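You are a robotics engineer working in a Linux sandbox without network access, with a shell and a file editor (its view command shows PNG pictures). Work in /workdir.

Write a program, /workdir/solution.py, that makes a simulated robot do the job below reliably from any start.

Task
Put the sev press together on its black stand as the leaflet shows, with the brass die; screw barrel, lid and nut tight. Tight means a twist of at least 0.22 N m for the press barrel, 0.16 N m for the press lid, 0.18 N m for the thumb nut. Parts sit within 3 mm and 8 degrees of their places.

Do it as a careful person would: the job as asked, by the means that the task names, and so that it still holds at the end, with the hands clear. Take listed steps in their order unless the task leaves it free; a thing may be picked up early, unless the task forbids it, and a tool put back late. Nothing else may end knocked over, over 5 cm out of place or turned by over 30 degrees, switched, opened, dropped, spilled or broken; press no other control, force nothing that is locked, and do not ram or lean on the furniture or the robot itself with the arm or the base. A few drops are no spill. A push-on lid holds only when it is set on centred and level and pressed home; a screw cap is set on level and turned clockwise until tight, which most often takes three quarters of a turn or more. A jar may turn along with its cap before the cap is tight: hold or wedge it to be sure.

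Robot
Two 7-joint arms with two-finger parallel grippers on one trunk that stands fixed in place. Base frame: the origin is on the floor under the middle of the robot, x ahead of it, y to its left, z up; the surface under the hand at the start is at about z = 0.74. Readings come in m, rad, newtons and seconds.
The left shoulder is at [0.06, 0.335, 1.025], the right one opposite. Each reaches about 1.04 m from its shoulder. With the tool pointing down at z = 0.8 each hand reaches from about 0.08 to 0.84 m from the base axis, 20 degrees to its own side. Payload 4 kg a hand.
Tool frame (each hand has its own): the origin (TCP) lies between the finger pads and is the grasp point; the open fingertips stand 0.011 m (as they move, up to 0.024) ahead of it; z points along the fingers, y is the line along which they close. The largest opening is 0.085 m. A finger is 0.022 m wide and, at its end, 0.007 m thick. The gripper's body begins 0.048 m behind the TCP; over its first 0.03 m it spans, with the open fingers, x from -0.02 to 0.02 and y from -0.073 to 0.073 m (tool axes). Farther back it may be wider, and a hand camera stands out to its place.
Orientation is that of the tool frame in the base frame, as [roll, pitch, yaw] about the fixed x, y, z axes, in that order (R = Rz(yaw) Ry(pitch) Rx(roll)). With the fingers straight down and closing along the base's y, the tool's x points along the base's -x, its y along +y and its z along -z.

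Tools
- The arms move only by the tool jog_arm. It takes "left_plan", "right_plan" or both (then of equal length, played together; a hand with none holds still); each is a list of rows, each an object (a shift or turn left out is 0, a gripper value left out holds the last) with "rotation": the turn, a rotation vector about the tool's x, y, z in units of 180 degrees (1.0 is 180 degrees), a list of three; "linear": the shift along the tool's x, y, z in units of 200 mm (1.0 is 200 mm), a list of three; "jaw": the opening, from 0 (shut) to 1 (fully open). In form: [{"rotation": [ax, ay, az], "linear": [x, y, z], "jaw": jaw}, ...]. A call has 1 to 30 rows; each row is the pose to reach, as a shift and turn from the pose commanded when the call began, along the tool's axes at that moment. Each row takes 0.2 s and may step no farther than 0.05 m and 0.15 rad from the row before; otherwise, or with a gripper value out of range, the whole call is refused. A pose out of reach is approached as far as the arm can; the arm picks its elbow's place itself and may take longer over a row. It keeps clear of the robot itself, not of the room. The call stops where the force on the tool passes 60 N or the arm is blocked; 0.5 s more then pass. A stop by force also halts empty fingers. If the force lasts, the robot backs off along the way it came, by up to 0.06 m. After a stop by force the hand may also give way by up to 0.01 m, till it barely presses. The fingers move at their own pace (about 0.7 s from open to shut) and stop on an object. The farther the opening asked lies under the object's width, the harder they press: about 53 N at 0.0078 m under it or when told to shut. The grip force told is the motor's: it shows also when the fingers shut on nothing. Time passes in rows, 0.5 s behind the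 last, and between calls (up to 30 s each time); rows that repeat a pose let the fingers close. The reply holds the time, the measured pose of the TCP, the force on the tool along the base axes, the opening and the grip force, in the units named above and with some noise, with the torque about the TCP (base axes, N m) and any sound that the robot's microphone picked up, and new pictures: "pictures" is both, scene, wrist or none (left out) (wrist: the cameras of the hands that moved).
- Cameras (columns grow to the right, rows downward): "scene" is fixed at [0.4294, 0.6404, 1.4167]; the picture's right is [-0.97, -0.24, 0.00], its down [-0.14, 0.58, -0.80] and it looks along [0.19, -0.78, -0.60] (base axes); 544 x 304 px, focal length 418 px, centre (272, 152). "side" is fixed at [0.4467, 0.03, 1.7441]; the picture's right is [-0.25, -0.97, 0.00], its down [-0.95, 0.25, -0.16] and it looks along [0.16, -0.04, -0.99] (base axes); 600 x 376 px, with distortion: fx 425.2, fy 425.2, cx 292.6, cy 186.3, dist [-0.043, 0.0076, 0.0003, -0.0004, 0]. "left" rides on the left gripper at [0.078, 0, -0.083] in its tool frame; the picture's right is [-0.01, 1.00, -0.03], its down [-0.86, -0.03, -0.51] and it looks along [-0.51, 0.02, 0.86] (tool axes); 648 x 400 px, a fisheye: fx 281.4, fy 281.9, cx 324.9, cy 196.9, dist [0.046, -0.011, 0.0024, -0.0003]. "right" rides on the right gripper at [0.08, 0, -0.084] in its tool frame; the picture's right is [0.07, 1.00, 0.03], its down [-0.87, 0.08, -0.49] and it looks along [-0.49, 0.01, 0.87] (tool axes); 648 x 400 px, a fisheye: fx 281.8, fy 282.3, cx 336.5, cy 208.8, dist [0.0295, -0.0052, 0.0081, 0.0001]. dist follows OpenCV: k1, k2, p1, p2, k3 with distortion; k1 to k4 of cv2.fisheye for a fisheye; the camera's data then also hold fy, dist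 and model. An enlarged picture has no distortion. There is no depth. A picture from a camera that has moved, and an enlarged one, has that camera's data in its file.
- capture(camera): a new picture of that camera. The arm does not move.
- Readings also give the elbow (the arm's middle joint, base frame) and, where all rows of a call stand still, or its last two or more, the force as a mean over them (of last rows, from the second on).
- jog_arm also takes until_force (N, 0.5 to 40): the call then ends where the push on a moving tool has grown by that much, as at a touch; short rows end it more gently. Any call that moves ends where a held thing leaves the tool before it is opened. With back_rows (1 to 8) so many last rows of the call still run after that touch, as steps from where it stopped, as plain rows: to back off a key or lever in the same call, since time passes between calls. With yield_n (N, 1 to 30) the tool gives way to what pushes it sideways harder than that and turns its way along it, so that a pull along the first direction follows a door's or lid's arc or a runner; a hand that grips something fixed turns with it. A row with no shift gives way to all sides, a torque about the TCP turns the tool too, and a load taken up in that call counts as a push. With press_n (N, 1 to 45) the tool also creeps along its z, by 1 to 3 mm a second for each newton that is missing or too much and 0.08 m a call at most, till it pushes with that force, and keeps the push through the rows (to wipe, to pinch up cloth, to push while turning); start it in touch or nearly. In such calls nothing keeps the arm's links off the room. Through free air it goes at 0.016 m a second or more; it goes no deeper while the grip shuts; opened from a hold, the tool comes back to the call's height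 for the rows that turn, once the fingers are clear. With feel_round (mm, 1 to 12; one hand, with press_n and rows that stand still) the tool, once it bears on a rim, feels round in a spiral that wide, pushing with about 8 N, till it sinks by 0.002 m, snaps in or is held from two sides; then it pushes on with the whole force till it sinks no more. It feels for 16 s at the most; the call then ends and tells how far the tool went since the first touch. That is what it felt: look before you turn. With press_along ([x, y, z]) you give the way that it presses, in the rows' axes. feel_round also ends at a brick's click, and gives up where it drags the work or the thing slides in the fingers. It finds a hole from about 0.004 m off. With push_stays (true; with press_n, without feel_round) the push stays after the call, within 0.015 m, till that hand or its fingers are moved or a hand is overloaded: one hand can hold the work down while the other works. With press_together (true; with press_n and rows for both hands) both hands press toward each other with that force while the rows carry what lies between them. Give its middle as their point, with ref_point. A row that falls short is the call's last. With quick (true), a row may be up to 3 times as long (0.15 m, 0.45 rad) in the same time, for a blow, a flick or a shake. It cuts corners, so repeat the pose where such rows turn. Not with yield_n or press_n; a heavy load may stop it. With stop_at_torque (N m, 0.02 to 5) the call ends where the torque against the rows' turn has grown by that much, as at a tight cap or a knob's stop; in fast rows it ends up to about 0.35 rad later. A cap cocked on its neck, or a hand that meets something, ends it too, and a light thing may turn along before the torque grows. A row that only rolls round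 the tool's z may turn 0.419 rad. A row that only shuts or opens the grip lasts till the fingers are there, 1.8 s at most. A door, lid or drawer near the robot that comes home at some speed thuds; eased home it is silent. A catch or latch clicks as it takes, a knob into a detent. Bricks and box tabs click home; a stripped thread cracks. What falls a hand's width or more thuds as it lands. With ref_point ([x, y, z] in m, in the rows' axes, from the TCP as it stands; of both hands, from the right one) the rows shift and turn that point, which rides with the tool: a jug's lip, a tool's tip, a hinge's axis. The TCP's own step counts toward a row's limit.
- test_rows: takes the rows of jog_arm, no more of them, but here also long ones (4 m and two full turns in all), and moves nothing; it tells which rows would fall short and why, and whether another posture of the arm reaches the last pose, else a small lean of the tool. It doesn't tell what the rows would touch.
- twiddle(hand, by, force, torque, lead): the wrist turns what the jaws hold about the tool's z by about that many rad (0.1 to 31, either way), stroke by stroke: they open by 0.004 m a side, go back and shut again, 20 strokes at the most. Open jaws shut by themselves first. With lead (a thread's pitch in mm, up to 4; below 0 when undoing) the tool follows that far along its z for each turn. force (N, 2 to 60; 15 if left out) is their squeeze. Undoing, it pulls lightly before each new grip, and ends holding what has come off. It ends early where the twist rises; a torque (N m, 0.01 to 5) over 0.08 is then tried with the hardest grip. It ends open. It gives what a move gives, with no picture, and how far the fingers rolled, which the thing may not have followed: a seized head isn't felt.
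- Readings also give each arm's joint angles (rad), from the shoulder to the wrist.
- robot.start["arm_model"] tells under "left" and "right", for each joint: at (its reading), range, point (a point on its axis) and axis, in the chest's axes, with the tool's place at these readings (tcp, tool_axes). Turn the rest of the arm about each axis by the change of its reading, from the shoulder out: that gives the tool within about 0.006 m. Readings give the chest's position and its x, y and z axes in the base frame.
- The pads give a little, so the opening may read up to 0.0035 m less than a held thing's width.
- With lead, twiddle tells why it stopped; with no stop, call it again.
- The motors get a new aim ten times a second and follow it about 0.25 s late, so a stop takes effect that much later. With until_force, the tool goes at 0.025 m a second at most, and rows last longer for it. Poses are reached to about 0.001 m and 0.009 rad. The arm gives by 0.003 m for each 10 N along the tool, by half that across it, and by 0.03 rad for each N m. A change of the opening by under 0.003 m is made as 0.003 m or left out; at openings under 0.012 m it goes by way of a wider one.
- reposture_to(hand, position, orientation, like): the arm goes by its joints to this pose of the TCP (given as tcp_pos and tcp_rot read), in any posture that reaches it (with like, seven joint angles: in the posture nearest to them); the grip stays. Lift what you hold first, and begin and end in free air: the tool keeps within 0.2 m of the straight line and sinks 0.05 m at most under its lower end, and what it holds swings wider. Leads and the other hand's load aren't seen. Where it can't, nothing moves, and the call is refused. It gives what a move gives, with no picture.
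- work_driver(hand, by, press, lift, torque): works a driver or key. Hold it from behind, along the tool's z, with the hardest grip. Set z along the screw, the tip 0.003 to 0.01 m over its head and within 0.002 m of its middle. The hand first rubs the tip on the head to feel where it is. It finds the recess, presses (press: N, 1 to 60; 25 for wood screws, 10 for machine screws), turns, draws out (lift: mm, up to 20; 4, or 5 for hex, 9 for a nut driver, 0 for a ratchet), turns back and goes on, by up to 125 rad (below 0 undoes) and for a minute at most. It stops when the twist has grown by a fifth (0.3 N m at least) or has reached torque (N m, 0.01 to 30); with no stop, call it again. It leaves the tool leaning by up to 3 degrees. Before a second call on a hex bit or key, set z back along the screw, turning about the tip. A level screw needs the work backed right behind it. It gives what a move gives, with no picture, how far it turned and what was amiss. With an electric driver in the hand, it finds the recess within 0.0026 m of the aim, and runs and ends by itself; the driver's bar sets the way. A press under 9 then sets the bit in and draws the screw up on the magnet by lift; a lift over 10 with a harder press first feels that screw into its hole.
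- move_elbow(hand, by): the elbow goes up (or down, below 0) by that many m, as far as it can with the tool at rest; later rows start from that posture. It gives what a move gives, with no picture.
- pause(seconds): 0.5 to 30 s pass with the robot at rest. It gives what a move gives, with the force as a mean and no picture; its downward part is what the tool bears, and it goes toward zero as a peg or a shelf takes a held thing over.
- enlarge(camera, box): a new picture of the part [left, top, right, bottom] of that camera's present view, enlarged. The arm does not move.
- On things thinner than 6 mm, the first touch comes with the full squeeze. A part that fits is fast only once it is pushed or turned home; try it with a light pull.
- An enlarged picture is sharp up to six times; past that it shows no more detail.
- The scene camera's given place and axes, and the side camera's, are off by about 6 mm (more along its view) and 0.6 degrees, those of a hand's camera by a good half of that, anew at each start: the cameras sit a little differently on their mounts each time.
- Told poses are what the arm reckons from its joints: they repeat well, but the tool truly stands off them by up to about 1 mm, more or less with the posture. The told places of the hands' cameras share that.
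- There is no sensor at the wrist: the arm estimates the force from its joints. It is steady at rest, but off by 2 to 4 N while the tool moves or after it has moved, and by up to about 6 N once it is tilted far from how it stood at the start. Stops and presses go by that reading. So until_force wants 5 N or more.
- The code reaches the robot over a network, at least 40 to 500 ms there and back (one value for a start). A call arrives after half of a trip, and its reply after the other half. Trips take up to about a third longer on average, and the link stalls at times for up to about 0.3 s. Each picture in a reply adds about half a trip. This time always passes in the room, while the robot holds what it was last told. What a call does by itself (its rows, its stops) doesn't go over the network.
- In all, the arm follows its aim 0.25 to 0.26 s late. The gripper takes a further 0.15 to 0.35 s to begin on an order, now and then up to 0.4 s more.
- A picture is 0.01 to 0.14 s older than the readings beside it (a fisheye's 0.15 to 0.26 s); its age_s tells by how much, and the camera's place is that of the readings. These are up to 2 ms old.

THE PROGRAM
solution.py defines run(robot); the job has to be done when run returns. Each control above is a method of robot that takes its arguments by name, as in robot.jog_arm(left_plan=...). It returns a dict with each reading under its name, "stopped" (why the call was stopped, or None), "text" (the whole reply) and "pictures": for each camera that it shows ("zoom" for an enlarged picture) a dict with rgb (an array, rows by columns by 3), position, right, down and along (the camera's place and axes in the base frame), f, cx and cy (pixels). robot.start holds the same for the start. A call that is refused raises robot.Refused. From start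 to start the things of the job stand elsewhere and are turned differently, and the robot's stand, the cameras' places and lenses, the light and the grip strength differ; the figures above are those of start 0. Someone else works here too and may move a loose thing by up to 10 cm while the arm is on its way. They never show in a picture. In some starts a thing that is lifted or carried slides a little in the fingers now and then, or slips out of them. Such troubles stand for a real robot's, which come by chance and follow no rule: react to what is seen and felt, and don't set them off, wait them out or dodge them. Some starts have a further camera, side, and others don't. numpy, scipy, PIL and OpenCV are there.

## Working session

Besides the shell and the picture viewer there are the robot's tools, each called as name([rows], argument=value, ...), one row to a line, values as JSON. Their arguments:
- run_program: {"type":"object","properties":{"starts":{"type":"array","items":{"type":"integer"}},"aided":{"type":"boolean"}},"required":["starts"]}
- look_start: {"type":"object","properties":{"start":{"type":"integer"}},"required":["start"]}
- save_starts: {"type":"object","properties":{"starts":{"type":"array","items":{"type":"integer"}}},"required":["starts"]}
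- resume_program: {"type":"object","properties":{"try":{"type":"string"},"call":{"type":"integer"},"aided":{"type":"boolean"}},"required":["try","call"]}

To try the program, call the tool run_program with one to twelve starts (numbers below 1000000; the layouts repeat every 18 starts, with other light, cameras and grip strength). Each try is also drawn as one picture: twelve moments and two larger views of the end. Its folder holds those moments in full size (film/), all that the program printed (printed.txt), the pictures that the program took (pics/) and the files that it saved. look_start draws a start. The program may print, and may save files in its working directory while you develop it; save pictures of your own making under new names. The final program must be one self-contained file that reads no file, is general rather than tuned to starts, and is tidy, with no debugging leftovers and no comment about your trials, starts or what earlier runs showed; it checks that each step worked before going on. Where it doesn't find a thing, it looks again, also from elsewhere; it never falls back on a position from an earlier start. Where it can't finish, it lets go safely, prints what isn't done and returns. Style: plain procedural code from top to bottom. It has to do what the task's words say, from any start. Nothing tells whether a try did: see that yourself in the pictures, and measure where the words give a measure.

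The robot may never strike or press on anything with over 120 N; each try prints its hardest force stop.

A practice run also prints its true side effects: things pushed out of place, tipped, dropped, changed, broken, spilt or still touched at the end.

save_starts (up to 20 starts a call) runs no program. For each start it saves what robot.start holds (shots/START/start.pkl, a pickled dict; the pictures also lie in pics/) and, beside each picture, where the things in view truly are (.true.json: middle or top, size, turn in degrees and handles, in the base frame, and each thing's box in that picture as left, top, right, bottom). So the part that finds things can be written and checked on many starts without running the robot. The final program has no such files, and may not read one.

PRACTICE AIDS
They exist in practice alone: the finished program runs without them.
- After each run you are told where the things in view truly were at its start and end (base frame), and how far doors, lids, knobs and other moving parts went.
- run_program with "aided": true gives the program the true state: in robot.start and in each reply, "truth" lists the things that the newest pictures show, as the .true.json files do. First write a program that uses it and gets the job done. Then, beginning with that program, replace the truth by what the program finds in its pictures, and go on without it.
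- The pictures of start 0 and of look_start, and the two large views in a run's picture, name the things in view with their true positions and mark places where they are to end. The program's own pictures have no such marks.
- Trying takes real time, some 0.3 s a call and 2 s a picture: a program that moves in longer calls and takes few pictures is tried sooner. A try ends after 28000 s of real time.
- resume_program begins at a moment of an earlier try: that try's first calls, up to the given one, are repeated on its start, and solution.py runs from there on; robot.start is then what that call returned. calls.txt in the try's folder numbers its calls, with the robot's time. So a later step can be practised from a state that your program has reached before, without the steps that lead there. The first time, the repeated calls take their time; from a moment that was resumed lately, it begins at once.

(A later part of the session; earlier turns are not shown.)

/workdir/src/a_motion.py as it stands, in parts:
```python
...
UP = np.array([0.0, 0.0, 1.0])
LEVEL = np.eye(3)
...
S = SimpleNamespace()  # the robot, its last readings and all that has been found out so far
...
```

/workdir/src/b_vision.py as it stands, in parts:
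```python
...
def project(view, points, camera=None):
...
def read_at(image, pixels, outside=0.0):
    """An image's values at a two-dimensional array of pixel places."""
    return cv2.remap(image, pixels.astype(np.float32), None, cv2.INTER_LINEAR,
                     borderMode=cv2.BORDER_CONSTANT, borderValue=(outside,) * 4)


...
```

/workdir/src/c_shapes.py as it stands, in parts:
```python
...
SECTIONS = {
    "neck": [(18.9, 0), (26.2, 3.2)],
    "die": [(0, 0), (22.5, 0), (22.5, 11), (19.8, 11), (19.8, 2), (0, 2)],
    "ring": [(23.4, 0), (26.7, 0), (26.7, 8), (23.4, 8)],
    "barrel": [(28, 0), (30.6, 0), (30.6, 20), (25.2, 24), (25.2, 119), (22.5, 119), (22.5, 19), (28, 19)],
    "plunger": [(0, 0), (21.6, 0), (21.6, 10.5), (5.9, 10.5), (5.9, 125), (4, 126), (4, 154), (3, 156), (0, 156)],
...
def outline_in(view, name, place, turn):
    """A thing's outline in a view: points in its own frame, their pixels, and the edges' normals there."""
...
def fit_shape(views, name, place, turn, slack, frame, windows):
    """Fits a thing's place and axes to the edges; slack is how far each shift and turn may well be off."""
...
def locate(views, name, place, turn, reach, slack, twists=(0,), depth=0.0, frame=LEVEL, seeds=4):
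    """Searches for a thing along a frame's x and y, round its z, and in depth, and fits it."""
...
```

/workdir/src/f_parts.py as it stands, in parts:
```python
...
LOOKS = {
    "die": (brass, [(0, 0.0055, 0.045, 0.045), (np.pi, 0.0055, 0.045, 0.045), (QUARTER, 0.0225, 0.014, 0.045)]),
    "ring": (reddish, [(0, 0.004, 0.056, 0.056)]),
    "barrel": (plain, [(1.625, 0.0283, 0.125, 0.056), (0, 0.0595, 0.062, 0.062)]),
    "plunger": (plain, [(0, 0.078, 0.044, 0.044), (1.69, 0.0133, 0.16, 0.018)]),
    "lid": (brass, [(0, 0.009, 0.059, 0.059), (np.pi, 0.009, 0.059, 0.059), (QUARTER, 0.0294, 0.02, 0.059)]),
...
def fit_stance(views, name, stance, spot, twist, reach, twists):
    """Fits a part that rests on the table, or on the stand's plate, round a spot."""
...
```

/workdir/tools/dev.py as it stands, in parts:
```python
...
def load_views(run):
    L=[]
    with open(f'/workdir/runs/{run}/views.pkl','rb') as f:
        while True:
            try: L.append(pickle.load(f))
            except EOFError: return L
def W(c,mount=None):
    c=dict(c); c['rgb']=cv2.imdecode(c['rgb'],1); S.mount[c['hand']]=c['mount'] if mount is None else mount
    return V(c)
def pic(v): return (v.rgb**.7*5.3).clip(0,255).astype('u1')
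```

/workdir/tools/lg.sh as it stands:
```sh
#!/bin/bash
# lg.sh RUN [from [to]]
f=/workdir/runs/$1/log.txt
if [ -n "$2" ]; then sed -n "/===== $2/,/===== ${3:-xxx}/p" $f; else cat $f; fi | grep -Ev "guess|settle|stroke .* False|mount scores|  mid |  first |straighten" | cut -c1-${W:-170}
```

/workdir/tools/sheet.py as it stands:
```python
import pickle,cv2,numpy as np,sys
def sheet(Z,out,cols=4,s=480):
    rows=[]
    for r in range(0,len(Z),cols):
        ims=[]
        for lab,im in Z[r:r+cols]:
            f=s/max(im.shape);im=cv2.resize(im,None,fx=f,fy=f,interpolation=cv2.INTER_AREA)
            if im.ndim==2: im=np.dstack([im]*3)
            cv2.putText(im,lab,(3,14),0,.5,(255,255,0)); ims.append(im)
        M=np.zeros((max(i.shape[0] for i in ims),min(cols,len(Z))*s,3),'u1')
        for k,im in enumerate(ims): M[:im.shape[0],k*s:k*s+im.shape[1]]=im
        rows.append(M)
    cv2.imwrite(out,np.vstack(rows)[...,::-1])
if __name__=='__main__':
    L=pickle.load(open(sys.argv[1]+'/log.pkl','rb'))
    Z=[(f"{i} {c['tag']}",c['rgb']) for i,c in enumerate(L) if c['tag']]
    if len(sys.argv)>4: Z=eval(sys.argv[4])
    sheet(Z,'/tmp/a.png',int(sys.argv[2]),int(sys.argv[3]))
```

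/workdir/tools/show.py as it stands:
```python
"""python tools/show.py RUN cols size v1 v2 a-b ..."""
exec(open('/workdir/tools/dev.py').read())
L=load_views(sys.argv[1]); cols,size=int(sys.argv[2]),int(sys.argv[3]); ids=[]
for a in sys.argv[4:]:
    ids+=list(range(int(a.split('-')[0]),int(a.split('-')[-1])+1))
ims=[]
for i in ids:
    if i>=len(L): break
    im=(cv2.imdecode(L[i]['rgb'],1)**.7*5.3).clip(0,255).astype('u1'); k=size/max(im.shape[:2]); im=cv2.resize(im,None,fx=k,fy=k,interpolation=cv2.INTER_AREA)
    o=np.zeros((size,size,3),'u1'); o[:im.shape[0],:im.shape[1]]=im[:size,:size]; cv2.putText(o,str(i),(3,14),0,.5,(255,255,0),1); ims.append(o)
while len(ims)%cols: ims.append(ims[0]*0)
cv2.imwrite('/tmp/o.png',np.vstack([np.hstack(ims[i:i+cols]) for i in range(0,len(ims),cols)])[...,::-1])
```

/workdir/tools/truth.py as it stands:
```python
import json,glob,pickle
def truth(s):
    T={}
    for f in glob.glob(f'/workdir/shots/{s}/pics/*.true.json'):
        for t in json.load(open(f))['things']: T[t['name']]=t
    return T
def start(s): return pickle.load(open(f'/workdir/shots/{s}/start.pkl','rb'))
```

View /tmp/o.png

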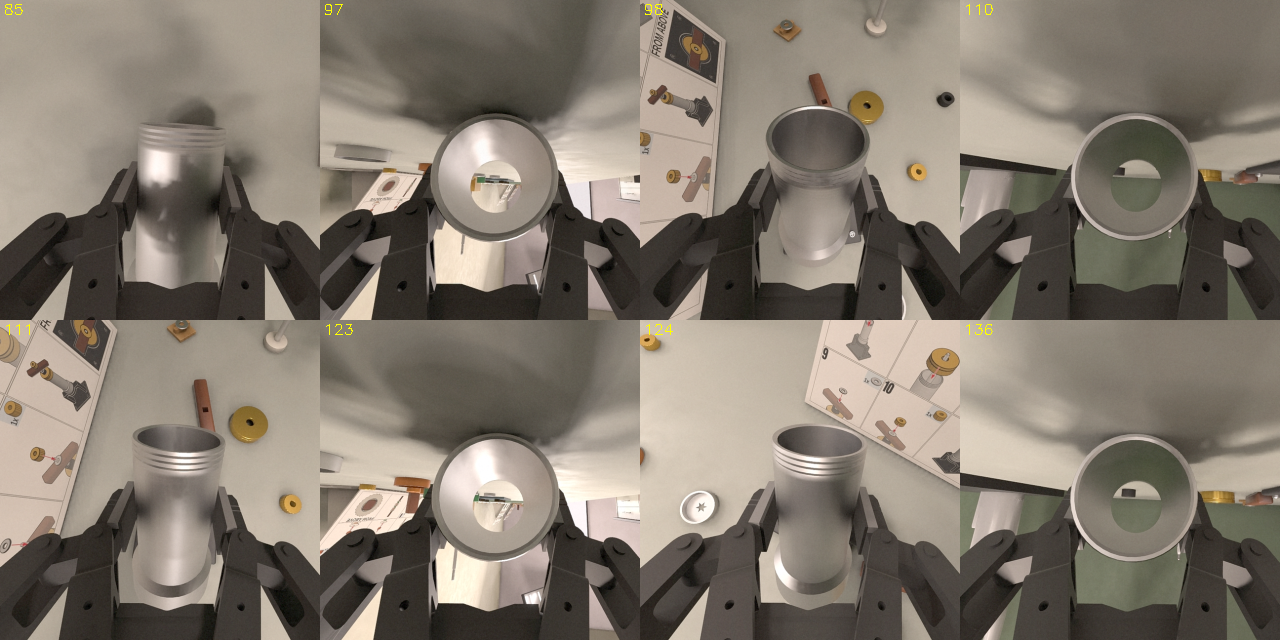

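```bash
cd /workdir && python - <<'E'
exec(open('/workdir/tools/dev.py').read())
L=load_views('031_start2')
for i in (97,98,110,111,123,124): print(i,L[i]['hold'].middle*1000)
m=start(2)['arm_model']['left']; print(m['range'])
E
grep "plan ring True" runs/031_start2/log.txt | head -3; tools/lg.sh 031_start14 barrel | grep -v "test \|elbow" | awk '/plan barrel True right/{n++; if(n>2) next} {print}' | head -40; python tools/show.py 031_start14 4 320 88 89 99 100 101 112 113 123
```

```text
97 [-15.05   0.    22.13]
98 [4.57 0.42 1.97]
110 [-15.06   0.    22.28]
111 [ 18.2    0.58 -12.18]
123 [-15.38   0.    22.66]
124 [ 8.26  0.85 -1.72]
[[-3.05433, 3.05433], [-2.19911, 2.19911], [-3.05433, 3.05433], [0.03491, 2.53073], [-3.05433, 3.05433], [-2.04204, 2.04204], [-3.05433, 3.05433]]
c97 v55 t227 plan ring True left 0.2783 [0.6985 0.2055 0.7592 -0.0345 -0 0] [0.6661 0.0507 0.8784 0.5438 -0.0003 0] 0.0184
c99 v55 t227 plan ring True left 0.2785 [0.6937 0.2052 0.7592 0.1655 -0 0] [0.6661 0.0507 0.8784 0.5438 -0.0003 0] 0.0302
c101 v55 t227 plan ring True left 0.3026 [0.6892 0.204 0.7592 0.3655 -0 0] [0.6661 0.0507 0.8784 0.5438 -0.0003 0] 0.0302
c150 v73 t367 ===== barrel real 531 cpu 127
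c158 v82 t410    true barrel [0.894, 0.173, 0.763] 93 91
c160 v83 t413 inspect barrel [0.47 0.0001] 1.625 [0.8936 0.1721 0.7623] 1.579
c160 v83 t413 plan barrel True left 2.828 [0.89 0.2 0.78 1.58 -0.6 -0.5] [0.6544 -0.0589 0.9377 0.6355 1.018 0] 0.022
c166 v84 t421 last look barrel 0.6895 [0.3352 -0.9054 0.3805]
c173 v85 t431    true barrel [0.897, 0.171, 0.762] 93 159
c173 v85 t431 load barrel 0.3846 0.4739 0.0512 71.8
c177 v86 t438    true barrel [0.666, -0.045, 0.932] 2 -129
c177 v86 t438 load barrel 0.2274 0.5392 0.0504 66.4
c177 v86 t438   change [-2.99 -0.61 13.02] -0.0755
c182 v86 t446 down barrel 0 0.076 False [0.0, 0.2, 0.8]
c187 v87 t453    true barrel [0.581, -0.098, 0.767] 98 -74
c189 v88 t456 on press barrel 0.3343 [3.38 1.64 71.64] 0.0045 -0
c192 v89 t462 last look barrel 0.2769 [-4.4 -2.96 -0]
c198 v89 t471 TROUBLE the fingers did not close on the barrel
c213 v99 t529 inspect barrel [0.3761 0.0492] 1.625 [0.5809 -0.0995 0.7626] -2.973
c213 v99 t529 plan barrel True right 2.229 [0.5608 -0.1029 0.7688 0.1686 -0 0] [0.66 -0.04 0.93 2.84 -1.67 0] 0.0145
c215 v99 t529 plan barrel True right 2.456 [0.5588 -0.1012 0.7684 0.1686 0.2 -0.25] [0.66 -0.05 0.93 2.84 -1.46 0] 0.0152
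c229 v100 t539 last look barrel 0.4904 [-1.05 -2.42 0.01]
c233 v101 t545    true barrel [0.583, -0.103, 0.767] 98 -71
c233 v101 t545 load barrel 0.4527 0.4979 0.0508 71.4
c234 v101 t545 TROUBLE row 5 steps farther than a row can; nothing moved
c252 v110 t606    true barrel [0.397, -0.24, 0.763] 93 177
c254 v111 t609 inspect barrel [0.4108 0.0417] 1.625 [0.3965 -0.2397 0.7624] 1.435
c259 v112 t616 last look barrel 0.8583 [0.05 -1.59 0.13]
c265 v113 t624    true barrel [0.397, -0.24, 0.762] 93 176
c265 v113 t624 load barrel 0.7151 0.715 0.05 57.1
c267 v113 t627    >> ['stopped in row 9 (right hand): the held thing left the tool; the commanded pose is now the measured one']
c267 v113 t627 TROUBLE the right arm was stopped on its way: stopped in row 9 (right hand): the held thing left the tool; the commanded pose is now the measured one
c280 v122 t681    true barrel [0.508, -0.133, 0.778] 75 112
c282 v123 t684 inspect barrel [0.1883 0.0327] 1.625 [0.5032 -0.1375 0.7618] 0.7911
c293 v133 t735 inspect barrel [0.2117 0.0217] 1.625 [0.5045 -0.1382 0.7623] 0.7276
c299 v135 t749 inspect barrel [0.0578 0.0482] 1.625 [0.8275 0.4004 0.7619] -1.196
c303 v137 t757 inspect barrel [0.0795 0.194] 0 [0.5494 0.1459 0.7929] 0.0003
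c313 v147 t806 inspect barrel [0.2305 0.0425] 1.625 [0.5066 -0.1428 0.7616] -2.4
c317 v147 t819 end real 997 cpu 280
```

View /tmp/o.png

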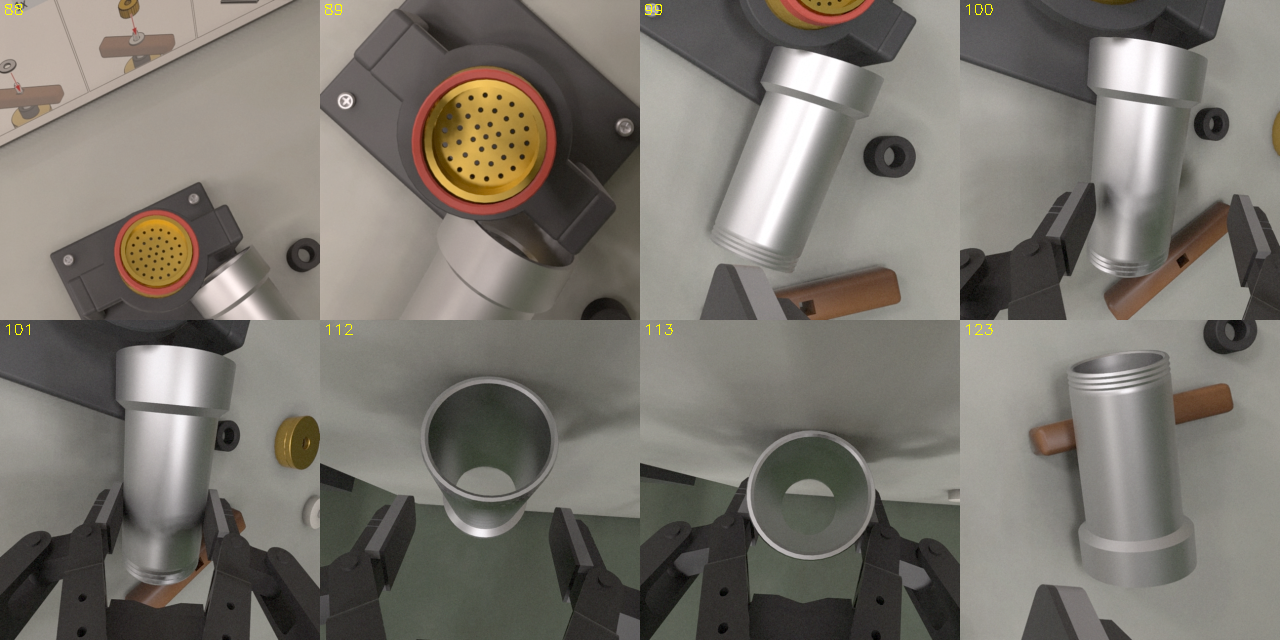

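```bash
cd /workdir && grep -v "elbow\|settle\|mount scores" runs/031_start12/log.txt | cut -c1-170 | tail -32; python tools/show.py 031_start12 2 640 54 56 60 61; python - <<'E'
import cv2,numpy as np
a=cv2.imread('/tmp/o.png'); cv2.imwrite('/tmp/o.png',np.vstack([a[:396],a[640:1036]]))
E
```

```text
c71 v49 t184 guess die 3.142 [0.7187 0.2715 0.7432] 0.8796 0.8796
c76 v51 t211 inspect die [0.5696 0.6008 0.0673] 0 [0.7176 0.2726 0.7443] 0
c76 v51 t211 plan die True left 0.0538 [0.7148 0.2728 0.767 -0.0825 0.3 0] [0.6449 0.113 0.8785 -0.3533 0.3 0] 0.0315
c80 v52 t216 last look die 0.6942 [-0.0836 -0.0157 0.0256]
c87 v53 t223 load die 0.6949 0.6937 0.0444 16.3
c87 v53 t223   first [-0.0921 0.2823 0.2751] 0.0038
c89 v53 t226    >> ['stopped in row 11 (left hand): the held thing left the tool; the commanded pose is now the measured one']
c89 v53 t226 TROUBLE the left arm was stopped on its way: stopped in row 11 (left hand): the held thing left the tool; the commanded pose is now the measured one
c91 v53 t230 straighten right 1.2 [0.0771, -0.2649, 1.44]
c94 v53 t240 straighten left 1.2 [0.0669, 0.3841, 1.442]
c98 v61 t250 guess die 3.142 [0.6111 0.1272 0.7518] 0.484 0.443
c102 v62 t274    true die [0.611, 0.126, 0.752] 0 24
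c105 v63 t279 inspect die [0.3918 0.4046 0.2677] 0 [0.6113 0.127 0.7517] -0
c105 v63 t279 guess die 0 [0.6114 0.1267 0.7499] 0.4558 0.437
c109 v65 t284 inspect die [0.383 0.4033 0.1864] 0 [0.6127 0.1262 0.7517] -0.0006
c109 v65 t284 guess die 3.142 [0.446 -0.0366 0.7442] 0.3546 0.3546
c114 v67 t293 inspect die [0.1487 0.1967 0.0952] 3.142 [0.4354 -0.0362 0.7438] -0
c119 v75 t306 guess die 3.142 [0.6117 0.1266 0.7518] 0.6508 0.643
c125 v77 t333 inspect die [0.3753 0.4019 0.1388] 0 [0.6112 0.127 0.7522] -0.0012
c125 v77 t333 guess die 0 [0.6123 0.1264 0.7511] 0.5454 0.5454
c129 v79 t338 inspect die [0.3806 0.3876 0.1914] 0 [0.6127 0.1262 0.7497] 0.0008
c129 v79 t338 guess die 1.571 [0.6074 0.123 0.7685] 0.2566 0.1978
c133 v81 t344 inspect die [0.4717 0.4758 0.1764] 0 [0.6123 0.1267 0.7518] -0.2235
c138 v89 t358 guess die 3.142 [0.6116 0.1269 0.7506] 0.6143 0.6143
c143 v91 t382 inspect die [0.444 0.4012 0.1859] 0 [0.6118 0.1265 0.7509] 0
c143 v91 t382 guess die 0 [0.6117 0.1262 0.7505] 0.5272 0.5272
c147 v93 t387 inspect die [0.3934 0.4087 0.2215] 0 [0.6116 0.1267 0.7513] 0.0001
c147 v93 t387 guess die 3.142 [0.4501 -0.0359 0.7441] 0.4291 0.4291
c152 v95 t396 inspect die [0.1632 0.1897 0.0703] 3.142 [0.4502 -0.0345 0.744] -0
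c154 v95 t401 straighten left 1.2 [0.067, 0.3831, 1.442]
c156 v95 t405 straighten right 1.2 [0.076, -0.256, 1.4389]
c156 v95 t405 end real 581 cpu 169
```

View /tmp/o.png

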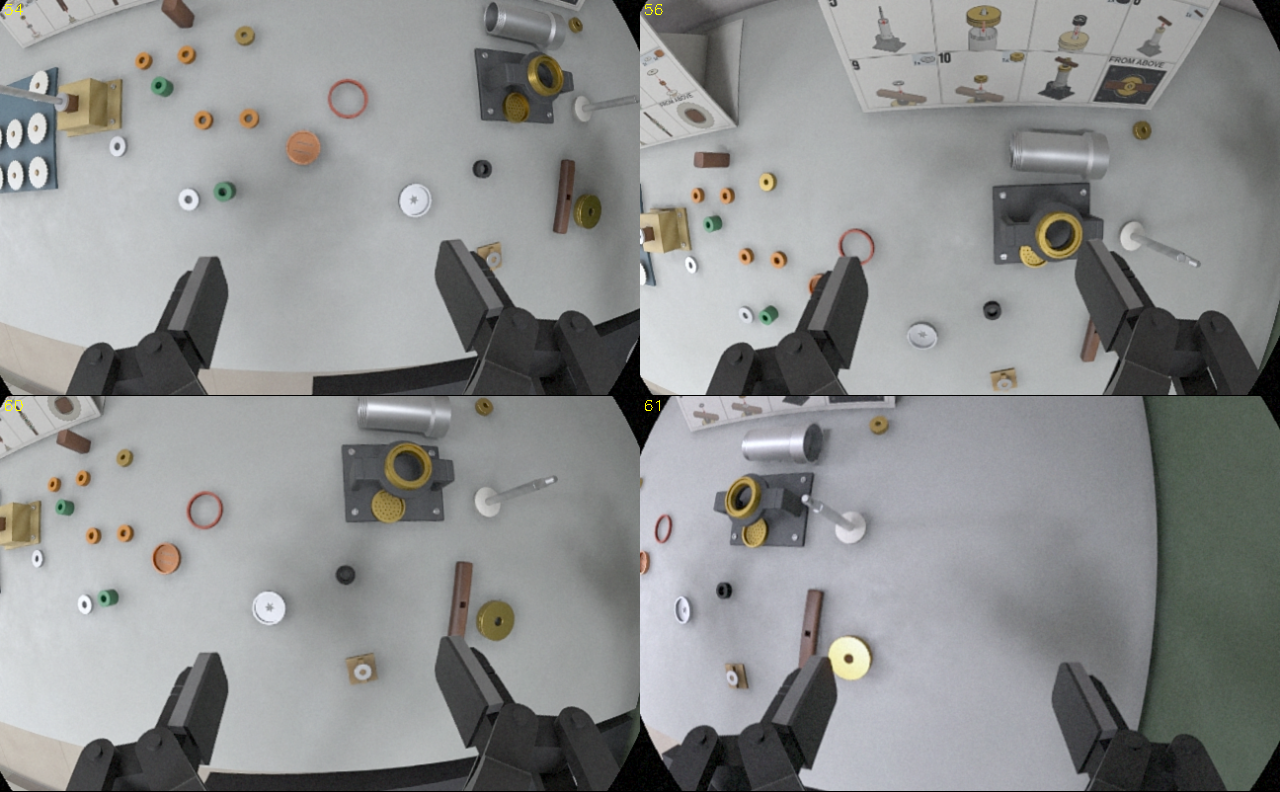

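```bash
cd /workdir && tools/lg.sh 031_start4 buffer handle | grep -v elbow | head -12; cat > /tmp/t14.py <<'E'
exec(open('/workdir/tools/dev.py').read())
ims=[]
for run,ids,name in (('031_start12',(50,51),'die'),('029_start5',(39,45),'die'),('031_start14',(99,111),'barrel'),('031_start2',(82,95),'barrel')):
    L=load_views(run)
    for i in ids:
        c=L[i]; v=W(c); S.stand=c['axis']['left']; S.table=S.stand[2]; S.long_side=1.57
        m=np.array(c['truth'][name]['centre'])
        if name=='die': f=locate([v],name,m-UP*.0055,LEVEL,.002,[.003,.003,.0003,.002,.002,.002])
        else: f=fit_stance([v],name,LOOKS[name][1][0],m,0,.005,np.arange(0,6.28,.04))
        print(run,i,f.score)
        im=pic(v); own,px,nr=outline_in(v,name,f.place,f.turn)
        sc=(read_at(v.edges[0],px[None])[0]*np.column_stack([nr[:,0]**2-nr[:,1]**2,2*nr[:,0]*nr[:,1]])).sum(1)
        p=project(v,m).astype(int); h=int((.03 if name=='die' else .075)*v.lens['f']/np.linalg.norm(m-v.eye)); k=160/h
        im=cv2.warpAffine(im,np.array([[k,0,160-k*p[0]],[0,k,160-k*p[1]]]),(320,320))
        for q,s in zip((px-p)*k+160,sc): cv2.circle(im,tuple(np.round(q*16).astype(int).tolist()),14,(0,255,0) if s>.5 else (255,0,0),-1,cv2.LINE_AA,4)
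        ims.append(im)
cv2.imwrite('/tmp/o.png',np.vstack([np.hstack(ims[:4]),np.hstack(ims[4:])])[...,::-1])
E
python /tmp/t14.py
```

```text
c375 v114 t750 ===== buffer real 940 cpu 153
c383 v123 t772    true buffer [0.593, -0.166, 0.741] 0 14
c385 v124 t774 inspect buffer [0.7755 0.1356] 0 [0.5944 -0.166 0.7398] 0
c385 v124 t774 plan buffer True right 0.4248 [0.5915 -0.1676 0.7603 0.5072 0.3 0] [0.6256 0.0947 1.038 0.6493 0.2997 0] 0.029
c389 v125 t780 last look buffer 0.4762 [-1.153 0.2183 0.1655]
c395 v125 t787 TROUBLE the fingers did not close on the buffer
c396 v125 t788    >> ['stopped in row 2 (right hand): the held thing left the tool; the commanded pose is now the measured one']
c407 v134 t816    true buffer [0.594, -0.166, 0.741] 0 14
c409 v135 t819 inspect buffer [0.8177 0.1221] 0 [0.5944 -0.1652 0.7419] -0
c409 v135 t819 plan buffer True right 0.4251 [0.5915 -0.1668 0.7623 0.5086 0.3 0] [0.6256 0.0947 1.037 0.6493 0.2997 0] 0.0289
c413 v136 t824 last look buffer 0.6677 [-0.8753 -0.1835 0.1218]
c420 v137 t831    true buffer [0.593, -0.166, 0.741] 0 14
031_start12 50 0.8675988776886717
031_start12 51 0.3086588547046272
029_start5 39 0.8265358462865637
029_start5 45 0.7366868662306664
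031_start14 99 0.4130685490779303
031_start14 111 0.4785591494779547
031_start2 82 0.4967574480160356
031_start2 95 0.7122126035908983
```

View /tmp/o.png

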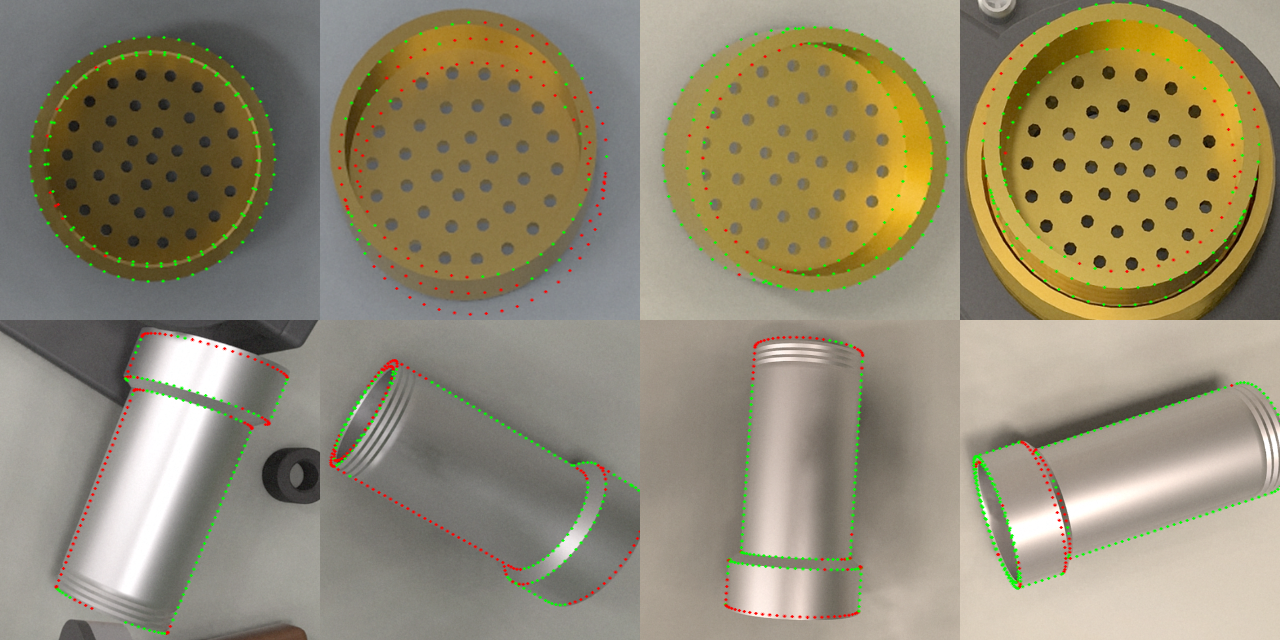

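```bash
cd /workdir && grep -B3 -A1 "v51 \|mount" runs/031_start12/log.txt | cut -c1-150; grep -B3 "last look buffer 0.4762" runs/031_start4/log.txt | cut -c1-150; cat > /tmp/t12.py <<'E'
exec(open('/workdir/tools/dev.py').read())
D=[]
for run in ('029_start5','029_start17','031_start0','031_start2','031_start3','031_start4','031_start14'):
    L=load_views(run); n=0
    for c in L:
        if 'barrel' not in c['truth'] or len(c['built'])!=2 or c['hold'] or not({'inspect','reach_for','on_press'}&set(c['tag'])): continue
        t=c['truth']['barrel']; m=np.array(t['centre']); S.stand=c['axis']['left']; S.table=S.stand[2]; S.long_side=1.57
        v=W(c)
        if t['tilt']==93 and n<3: f=fit_stance([v],'barrel',LOOKS['barrel'][1][0],m,0,.005,np.arange(0,6.28,.04)); n+=1
        elif t['tilt']==0 and 'on_press' in c['tag'] and n<5: f=locate([v],'barrel',m-UP*.0595,LEVEL,.002,[.003,.003,.0003,.002,.002,.002]); n+=1
        else: continue
        v.tone=v.rgb=None; v.edges={0:v.edges[0]}; D.append((v,f))
    del L
print(np.array([f.score for v,f in D]))
mk=lambda a,b,c,d,e,f,g,h,i,j:[(a,i),(b,j),(b,c),(d,e),(d,f),(g,h),(g,19),(a,19)]
def ev(p,show=False):
    SECTIONS['barrel']=mk(*p)
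    out=[fit_shape([v],'barrel',f.place,f.turn,np.array([.003,.003,.0005,.003,.003,.02]),LEVEL,(.001,.0006)).score for v,f in D]
    if show: print(np.array(out))
    return np.mean(out)
p=np.array([28,30.6,20,25.2,24,119,22.5,119,0,0.]); best=ev(p,1)
for step in (.4,.2):
    for i in range(len(p)):
      for s in (1,-1):
        while True:
          q=p.copy(); q[i]+=s*step; e=ev(q)
          if e>best+.002: p,best=q,e
          else: break
    print(p,best)
ev(p,1)
E
python /tmp/t12.py
```

```text
c11 v9 t35 elbow now 0.0443 [0.188, 0.3511, 1.4251] [0.1722 0.0751 0.0862]
c12 v9 t37 elbow left 0.0803 [0.326, 0.3801, 1.3468]
c13 v9 t39 elbow now 0.0079 [0.3111, 0.3088, 1.3621] [0.1188 0.0252 0.2156]
c28 v15 t55 mount scores [0.9074 0.9871 0.9673 0.8761 0.948 0.9683 0.9888]
c28 v15 t55 mount scores [0.9123 0.9867 0.9684 0.8753 0.9475 0.9695 0.9889]
c28 v15 t55 mount left [3.38 0.67 2.66 -0.52 2.81 -8.56] [0.6475 0.1121 0.8173]
c45 v21 t79 mount scores [0.931 0.9038 0.9376 0.9792 0.9854 0.9859 0.9762]
c45 v21 t79 mount scores [0.9295 0.9046 0.9378 0.9792 0.9855 0.986 0.976]
c45 v21 t79 mount right [-4.21 -0.12 0.24 3.16 -1.13 -0.41] [0.6464 0.1113 0.8175]
c50 v29 t96 stock [0.77 0.28] [0.87 0.36] [0.16] [0.55] [0.84] [0.69 0.33] [0.86] [0.74 0.47] [0.77 0.75] [0.7697 -0.0527 0.7379] [0.7373 0.5153 0.737
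--
c61 v39 t162 guess die 0 [0.4423 -0.0224 0.7439] 0.2953 0.2953
c66 v41 t170 inspect die [0.1244 0.1902 0.1079] 3.142 [0.44 -0.025 0.7438] 0
c71 v49 t184 guess die 3.142 [0.7187 0.2715 0.7432] 0.8796 0.8796
c76 v51 t211 inspect die [0.5696 0.6008 0.0673] 0 [0.7176 0.2726 0.7443] 0
c76 v51 t211 plan die True left 0.0538 [0.7148 0.2728 0.767 -0.0825 0.3 0] [0.6449 0.113 0.8785 -0.3533 0.3 0] 0.0315
c80 v52 t216 last look die 0.6942 [-0.0836 -0.0157 0.0256]
c383 v123 t772    true buffer [0.593, -0.166, 0.741] 0 14
c385 v124 t774 inspect buffer [0.7755 0.1356] 0 [0.5944 -0.166 0.7398] 0
c385 v124 t774 plan buffer True right 0.4248 [0.5915 -0.1676 0.7603 0.5072 0.3 0] [0.6256 0.0947 1.038 0.6493 0.2997 0] 0.029
c389 v125 t780 last look buffer 0.4762 [-1.153 0.2183 0.1655]
[0.96 0.82 0.94 0.77 0.37 0.58 0.38 0.97 0.84 0.5  0.59 0.52 0.95 0.82 0.5  0.56 0.69 0.51 0.57 0.68 0.98 0.84 0.51 0.72 0.55 0.98 0.89 0.4  0.53 0.69]
[0.96 0.82 0.94 0.78 0.38 0.57 0.41 0.98 0.84 0.5  0.58 0.51 0.96 0.84 0.5  0.56 0.69 0.5  0.55 0.68 0.98 0.83 0.5  0.72 0.55 0.98 0.87 0.4  0.53 0.7 ]
[ 28.   30.6  20.8  25.2  24.8 118.6  22.5 118.2   0.   -0.4] 0.7497335230251289
[ 28.   30.4  20.8  25.4  24.8 118.6  22.5 118.2   0.   -0.4] 0.7578809164093284
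[0.96 0.81 0.94 0.79 0.58 0.79 0.58 0.99 0.83 0.42 0.73 0.63 0.97 0.81 0.72 0.67 0.72 0.72 0.79 0.66 0.98 0.83 0.65 0.82 0.58 0.98 0.85 0.57 0.67 0.72]
```

```bash
cd /workdir && sed -n '/stock/,/v52/p' runs/031_start12/log.txt | cut -c1-170; sed -n '70,80p' runs/031_start12/calls.txt; python - <<'E'
exec(open('/workdir/tools/dev.py').read())
L=load_views('031_start12')
for i in (38,39,50,51,52): c=L[i]; print(i,c['hand'],c['tool'][0],c['position'],c.get('age_s'),c['truth'].get('die',{}).get('centre'),c['tag'][-3:])
E
```

```text
c50 v29 t96 stock [0.77 0.28] [0.87 0.36] [0.16] [0.55] [0.84] [0.69 0.33] [0.86] [0.74 0.47] [0.77 0.75] [0.7697 -0.0527 0.7379] [0.7373 0.5153 0.7372]
c50 v29 t96 hemmed []
c50 v29 t96 ===== die real 247 cpu 65
c56 v37 t139 guess die 0 [0.7183 0.2724 0.7433] 0.7892 0.7892
c59 v38 t159    true die [0.717, 0.271, 0.744] 0 98
c61 v39 t162 inspect die [0.5428 0.6037 0.0616] 0 [0.7179 0.2722 0.7446] -0
c61 v39 t162 guess die 0 [0.4423 -0.0224 0.7439] 0.2953 0.2953
c66 v41 t170 inspect die [0.1244 0.1902 0.1079] 3.142 [0.44 -0.025 0.7438] 0
c71 v49 t184 guess die 3.142 [0.7187 0.2715 0.7432] 0.8796 0.8796
c76 v51 t211 inspect die [0.5696 0.6008 0.0673] 0 [0.7176 0.2726 0.7443] 0
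c76 v51 t211 plan die True left 0.0538 [0.7148 0.2728 0.767 -0.0825 0.3 0] [0.6449 0.113 0.8785 -0.3533 0.3 0] 0.0315
c80 v52 t216 last look die 0.6942 [-0.0836 -0.0157 0.0256]
70 181.7 s jog_arm
71 184.4 s jog_arm
72 205.5 s jog_arm
73 208.7 s jog_arm
74 208.7 s enlarge
75 211.0 s jog_arm
76 211.1 s enlarge
77 212.4 s test_rows
78 212.5 s test_rows
79 216.0 s jog_arm
80 216.2 s enlarge
38 left [0.69 0.27 0.97] [0.71 0.27 1.08] 0.192 [0.717, 0.271, 0.744] ['inspect', 'look_closely', 'close_view']
39 left [0.55 0.28 0.97] [0.58 0.28 1.08] 0.187 [0.717, 0.271, 0.744] ['inspect', 'look_closely', 'close_view']
50 left [0.69 0.27 0.97] [0.72 0.27 1.08] 0.199 [0.717, 0.271, 0.744] ['inspect', 'look_closely', 'close_view']
51 left [0.55 0.28 0.98] [0.58 0.28 1.08] 0.184 [0.717, 0.271, 0.744] ['inspect', 'look_closely', 'close_view']
52 left [0.72 0.27 0.8 ] [0.76 0.27 0.9 ] 0.185 [0.717, 0.271, 0.744] ['take', 'reach_for', 'close_view']
```

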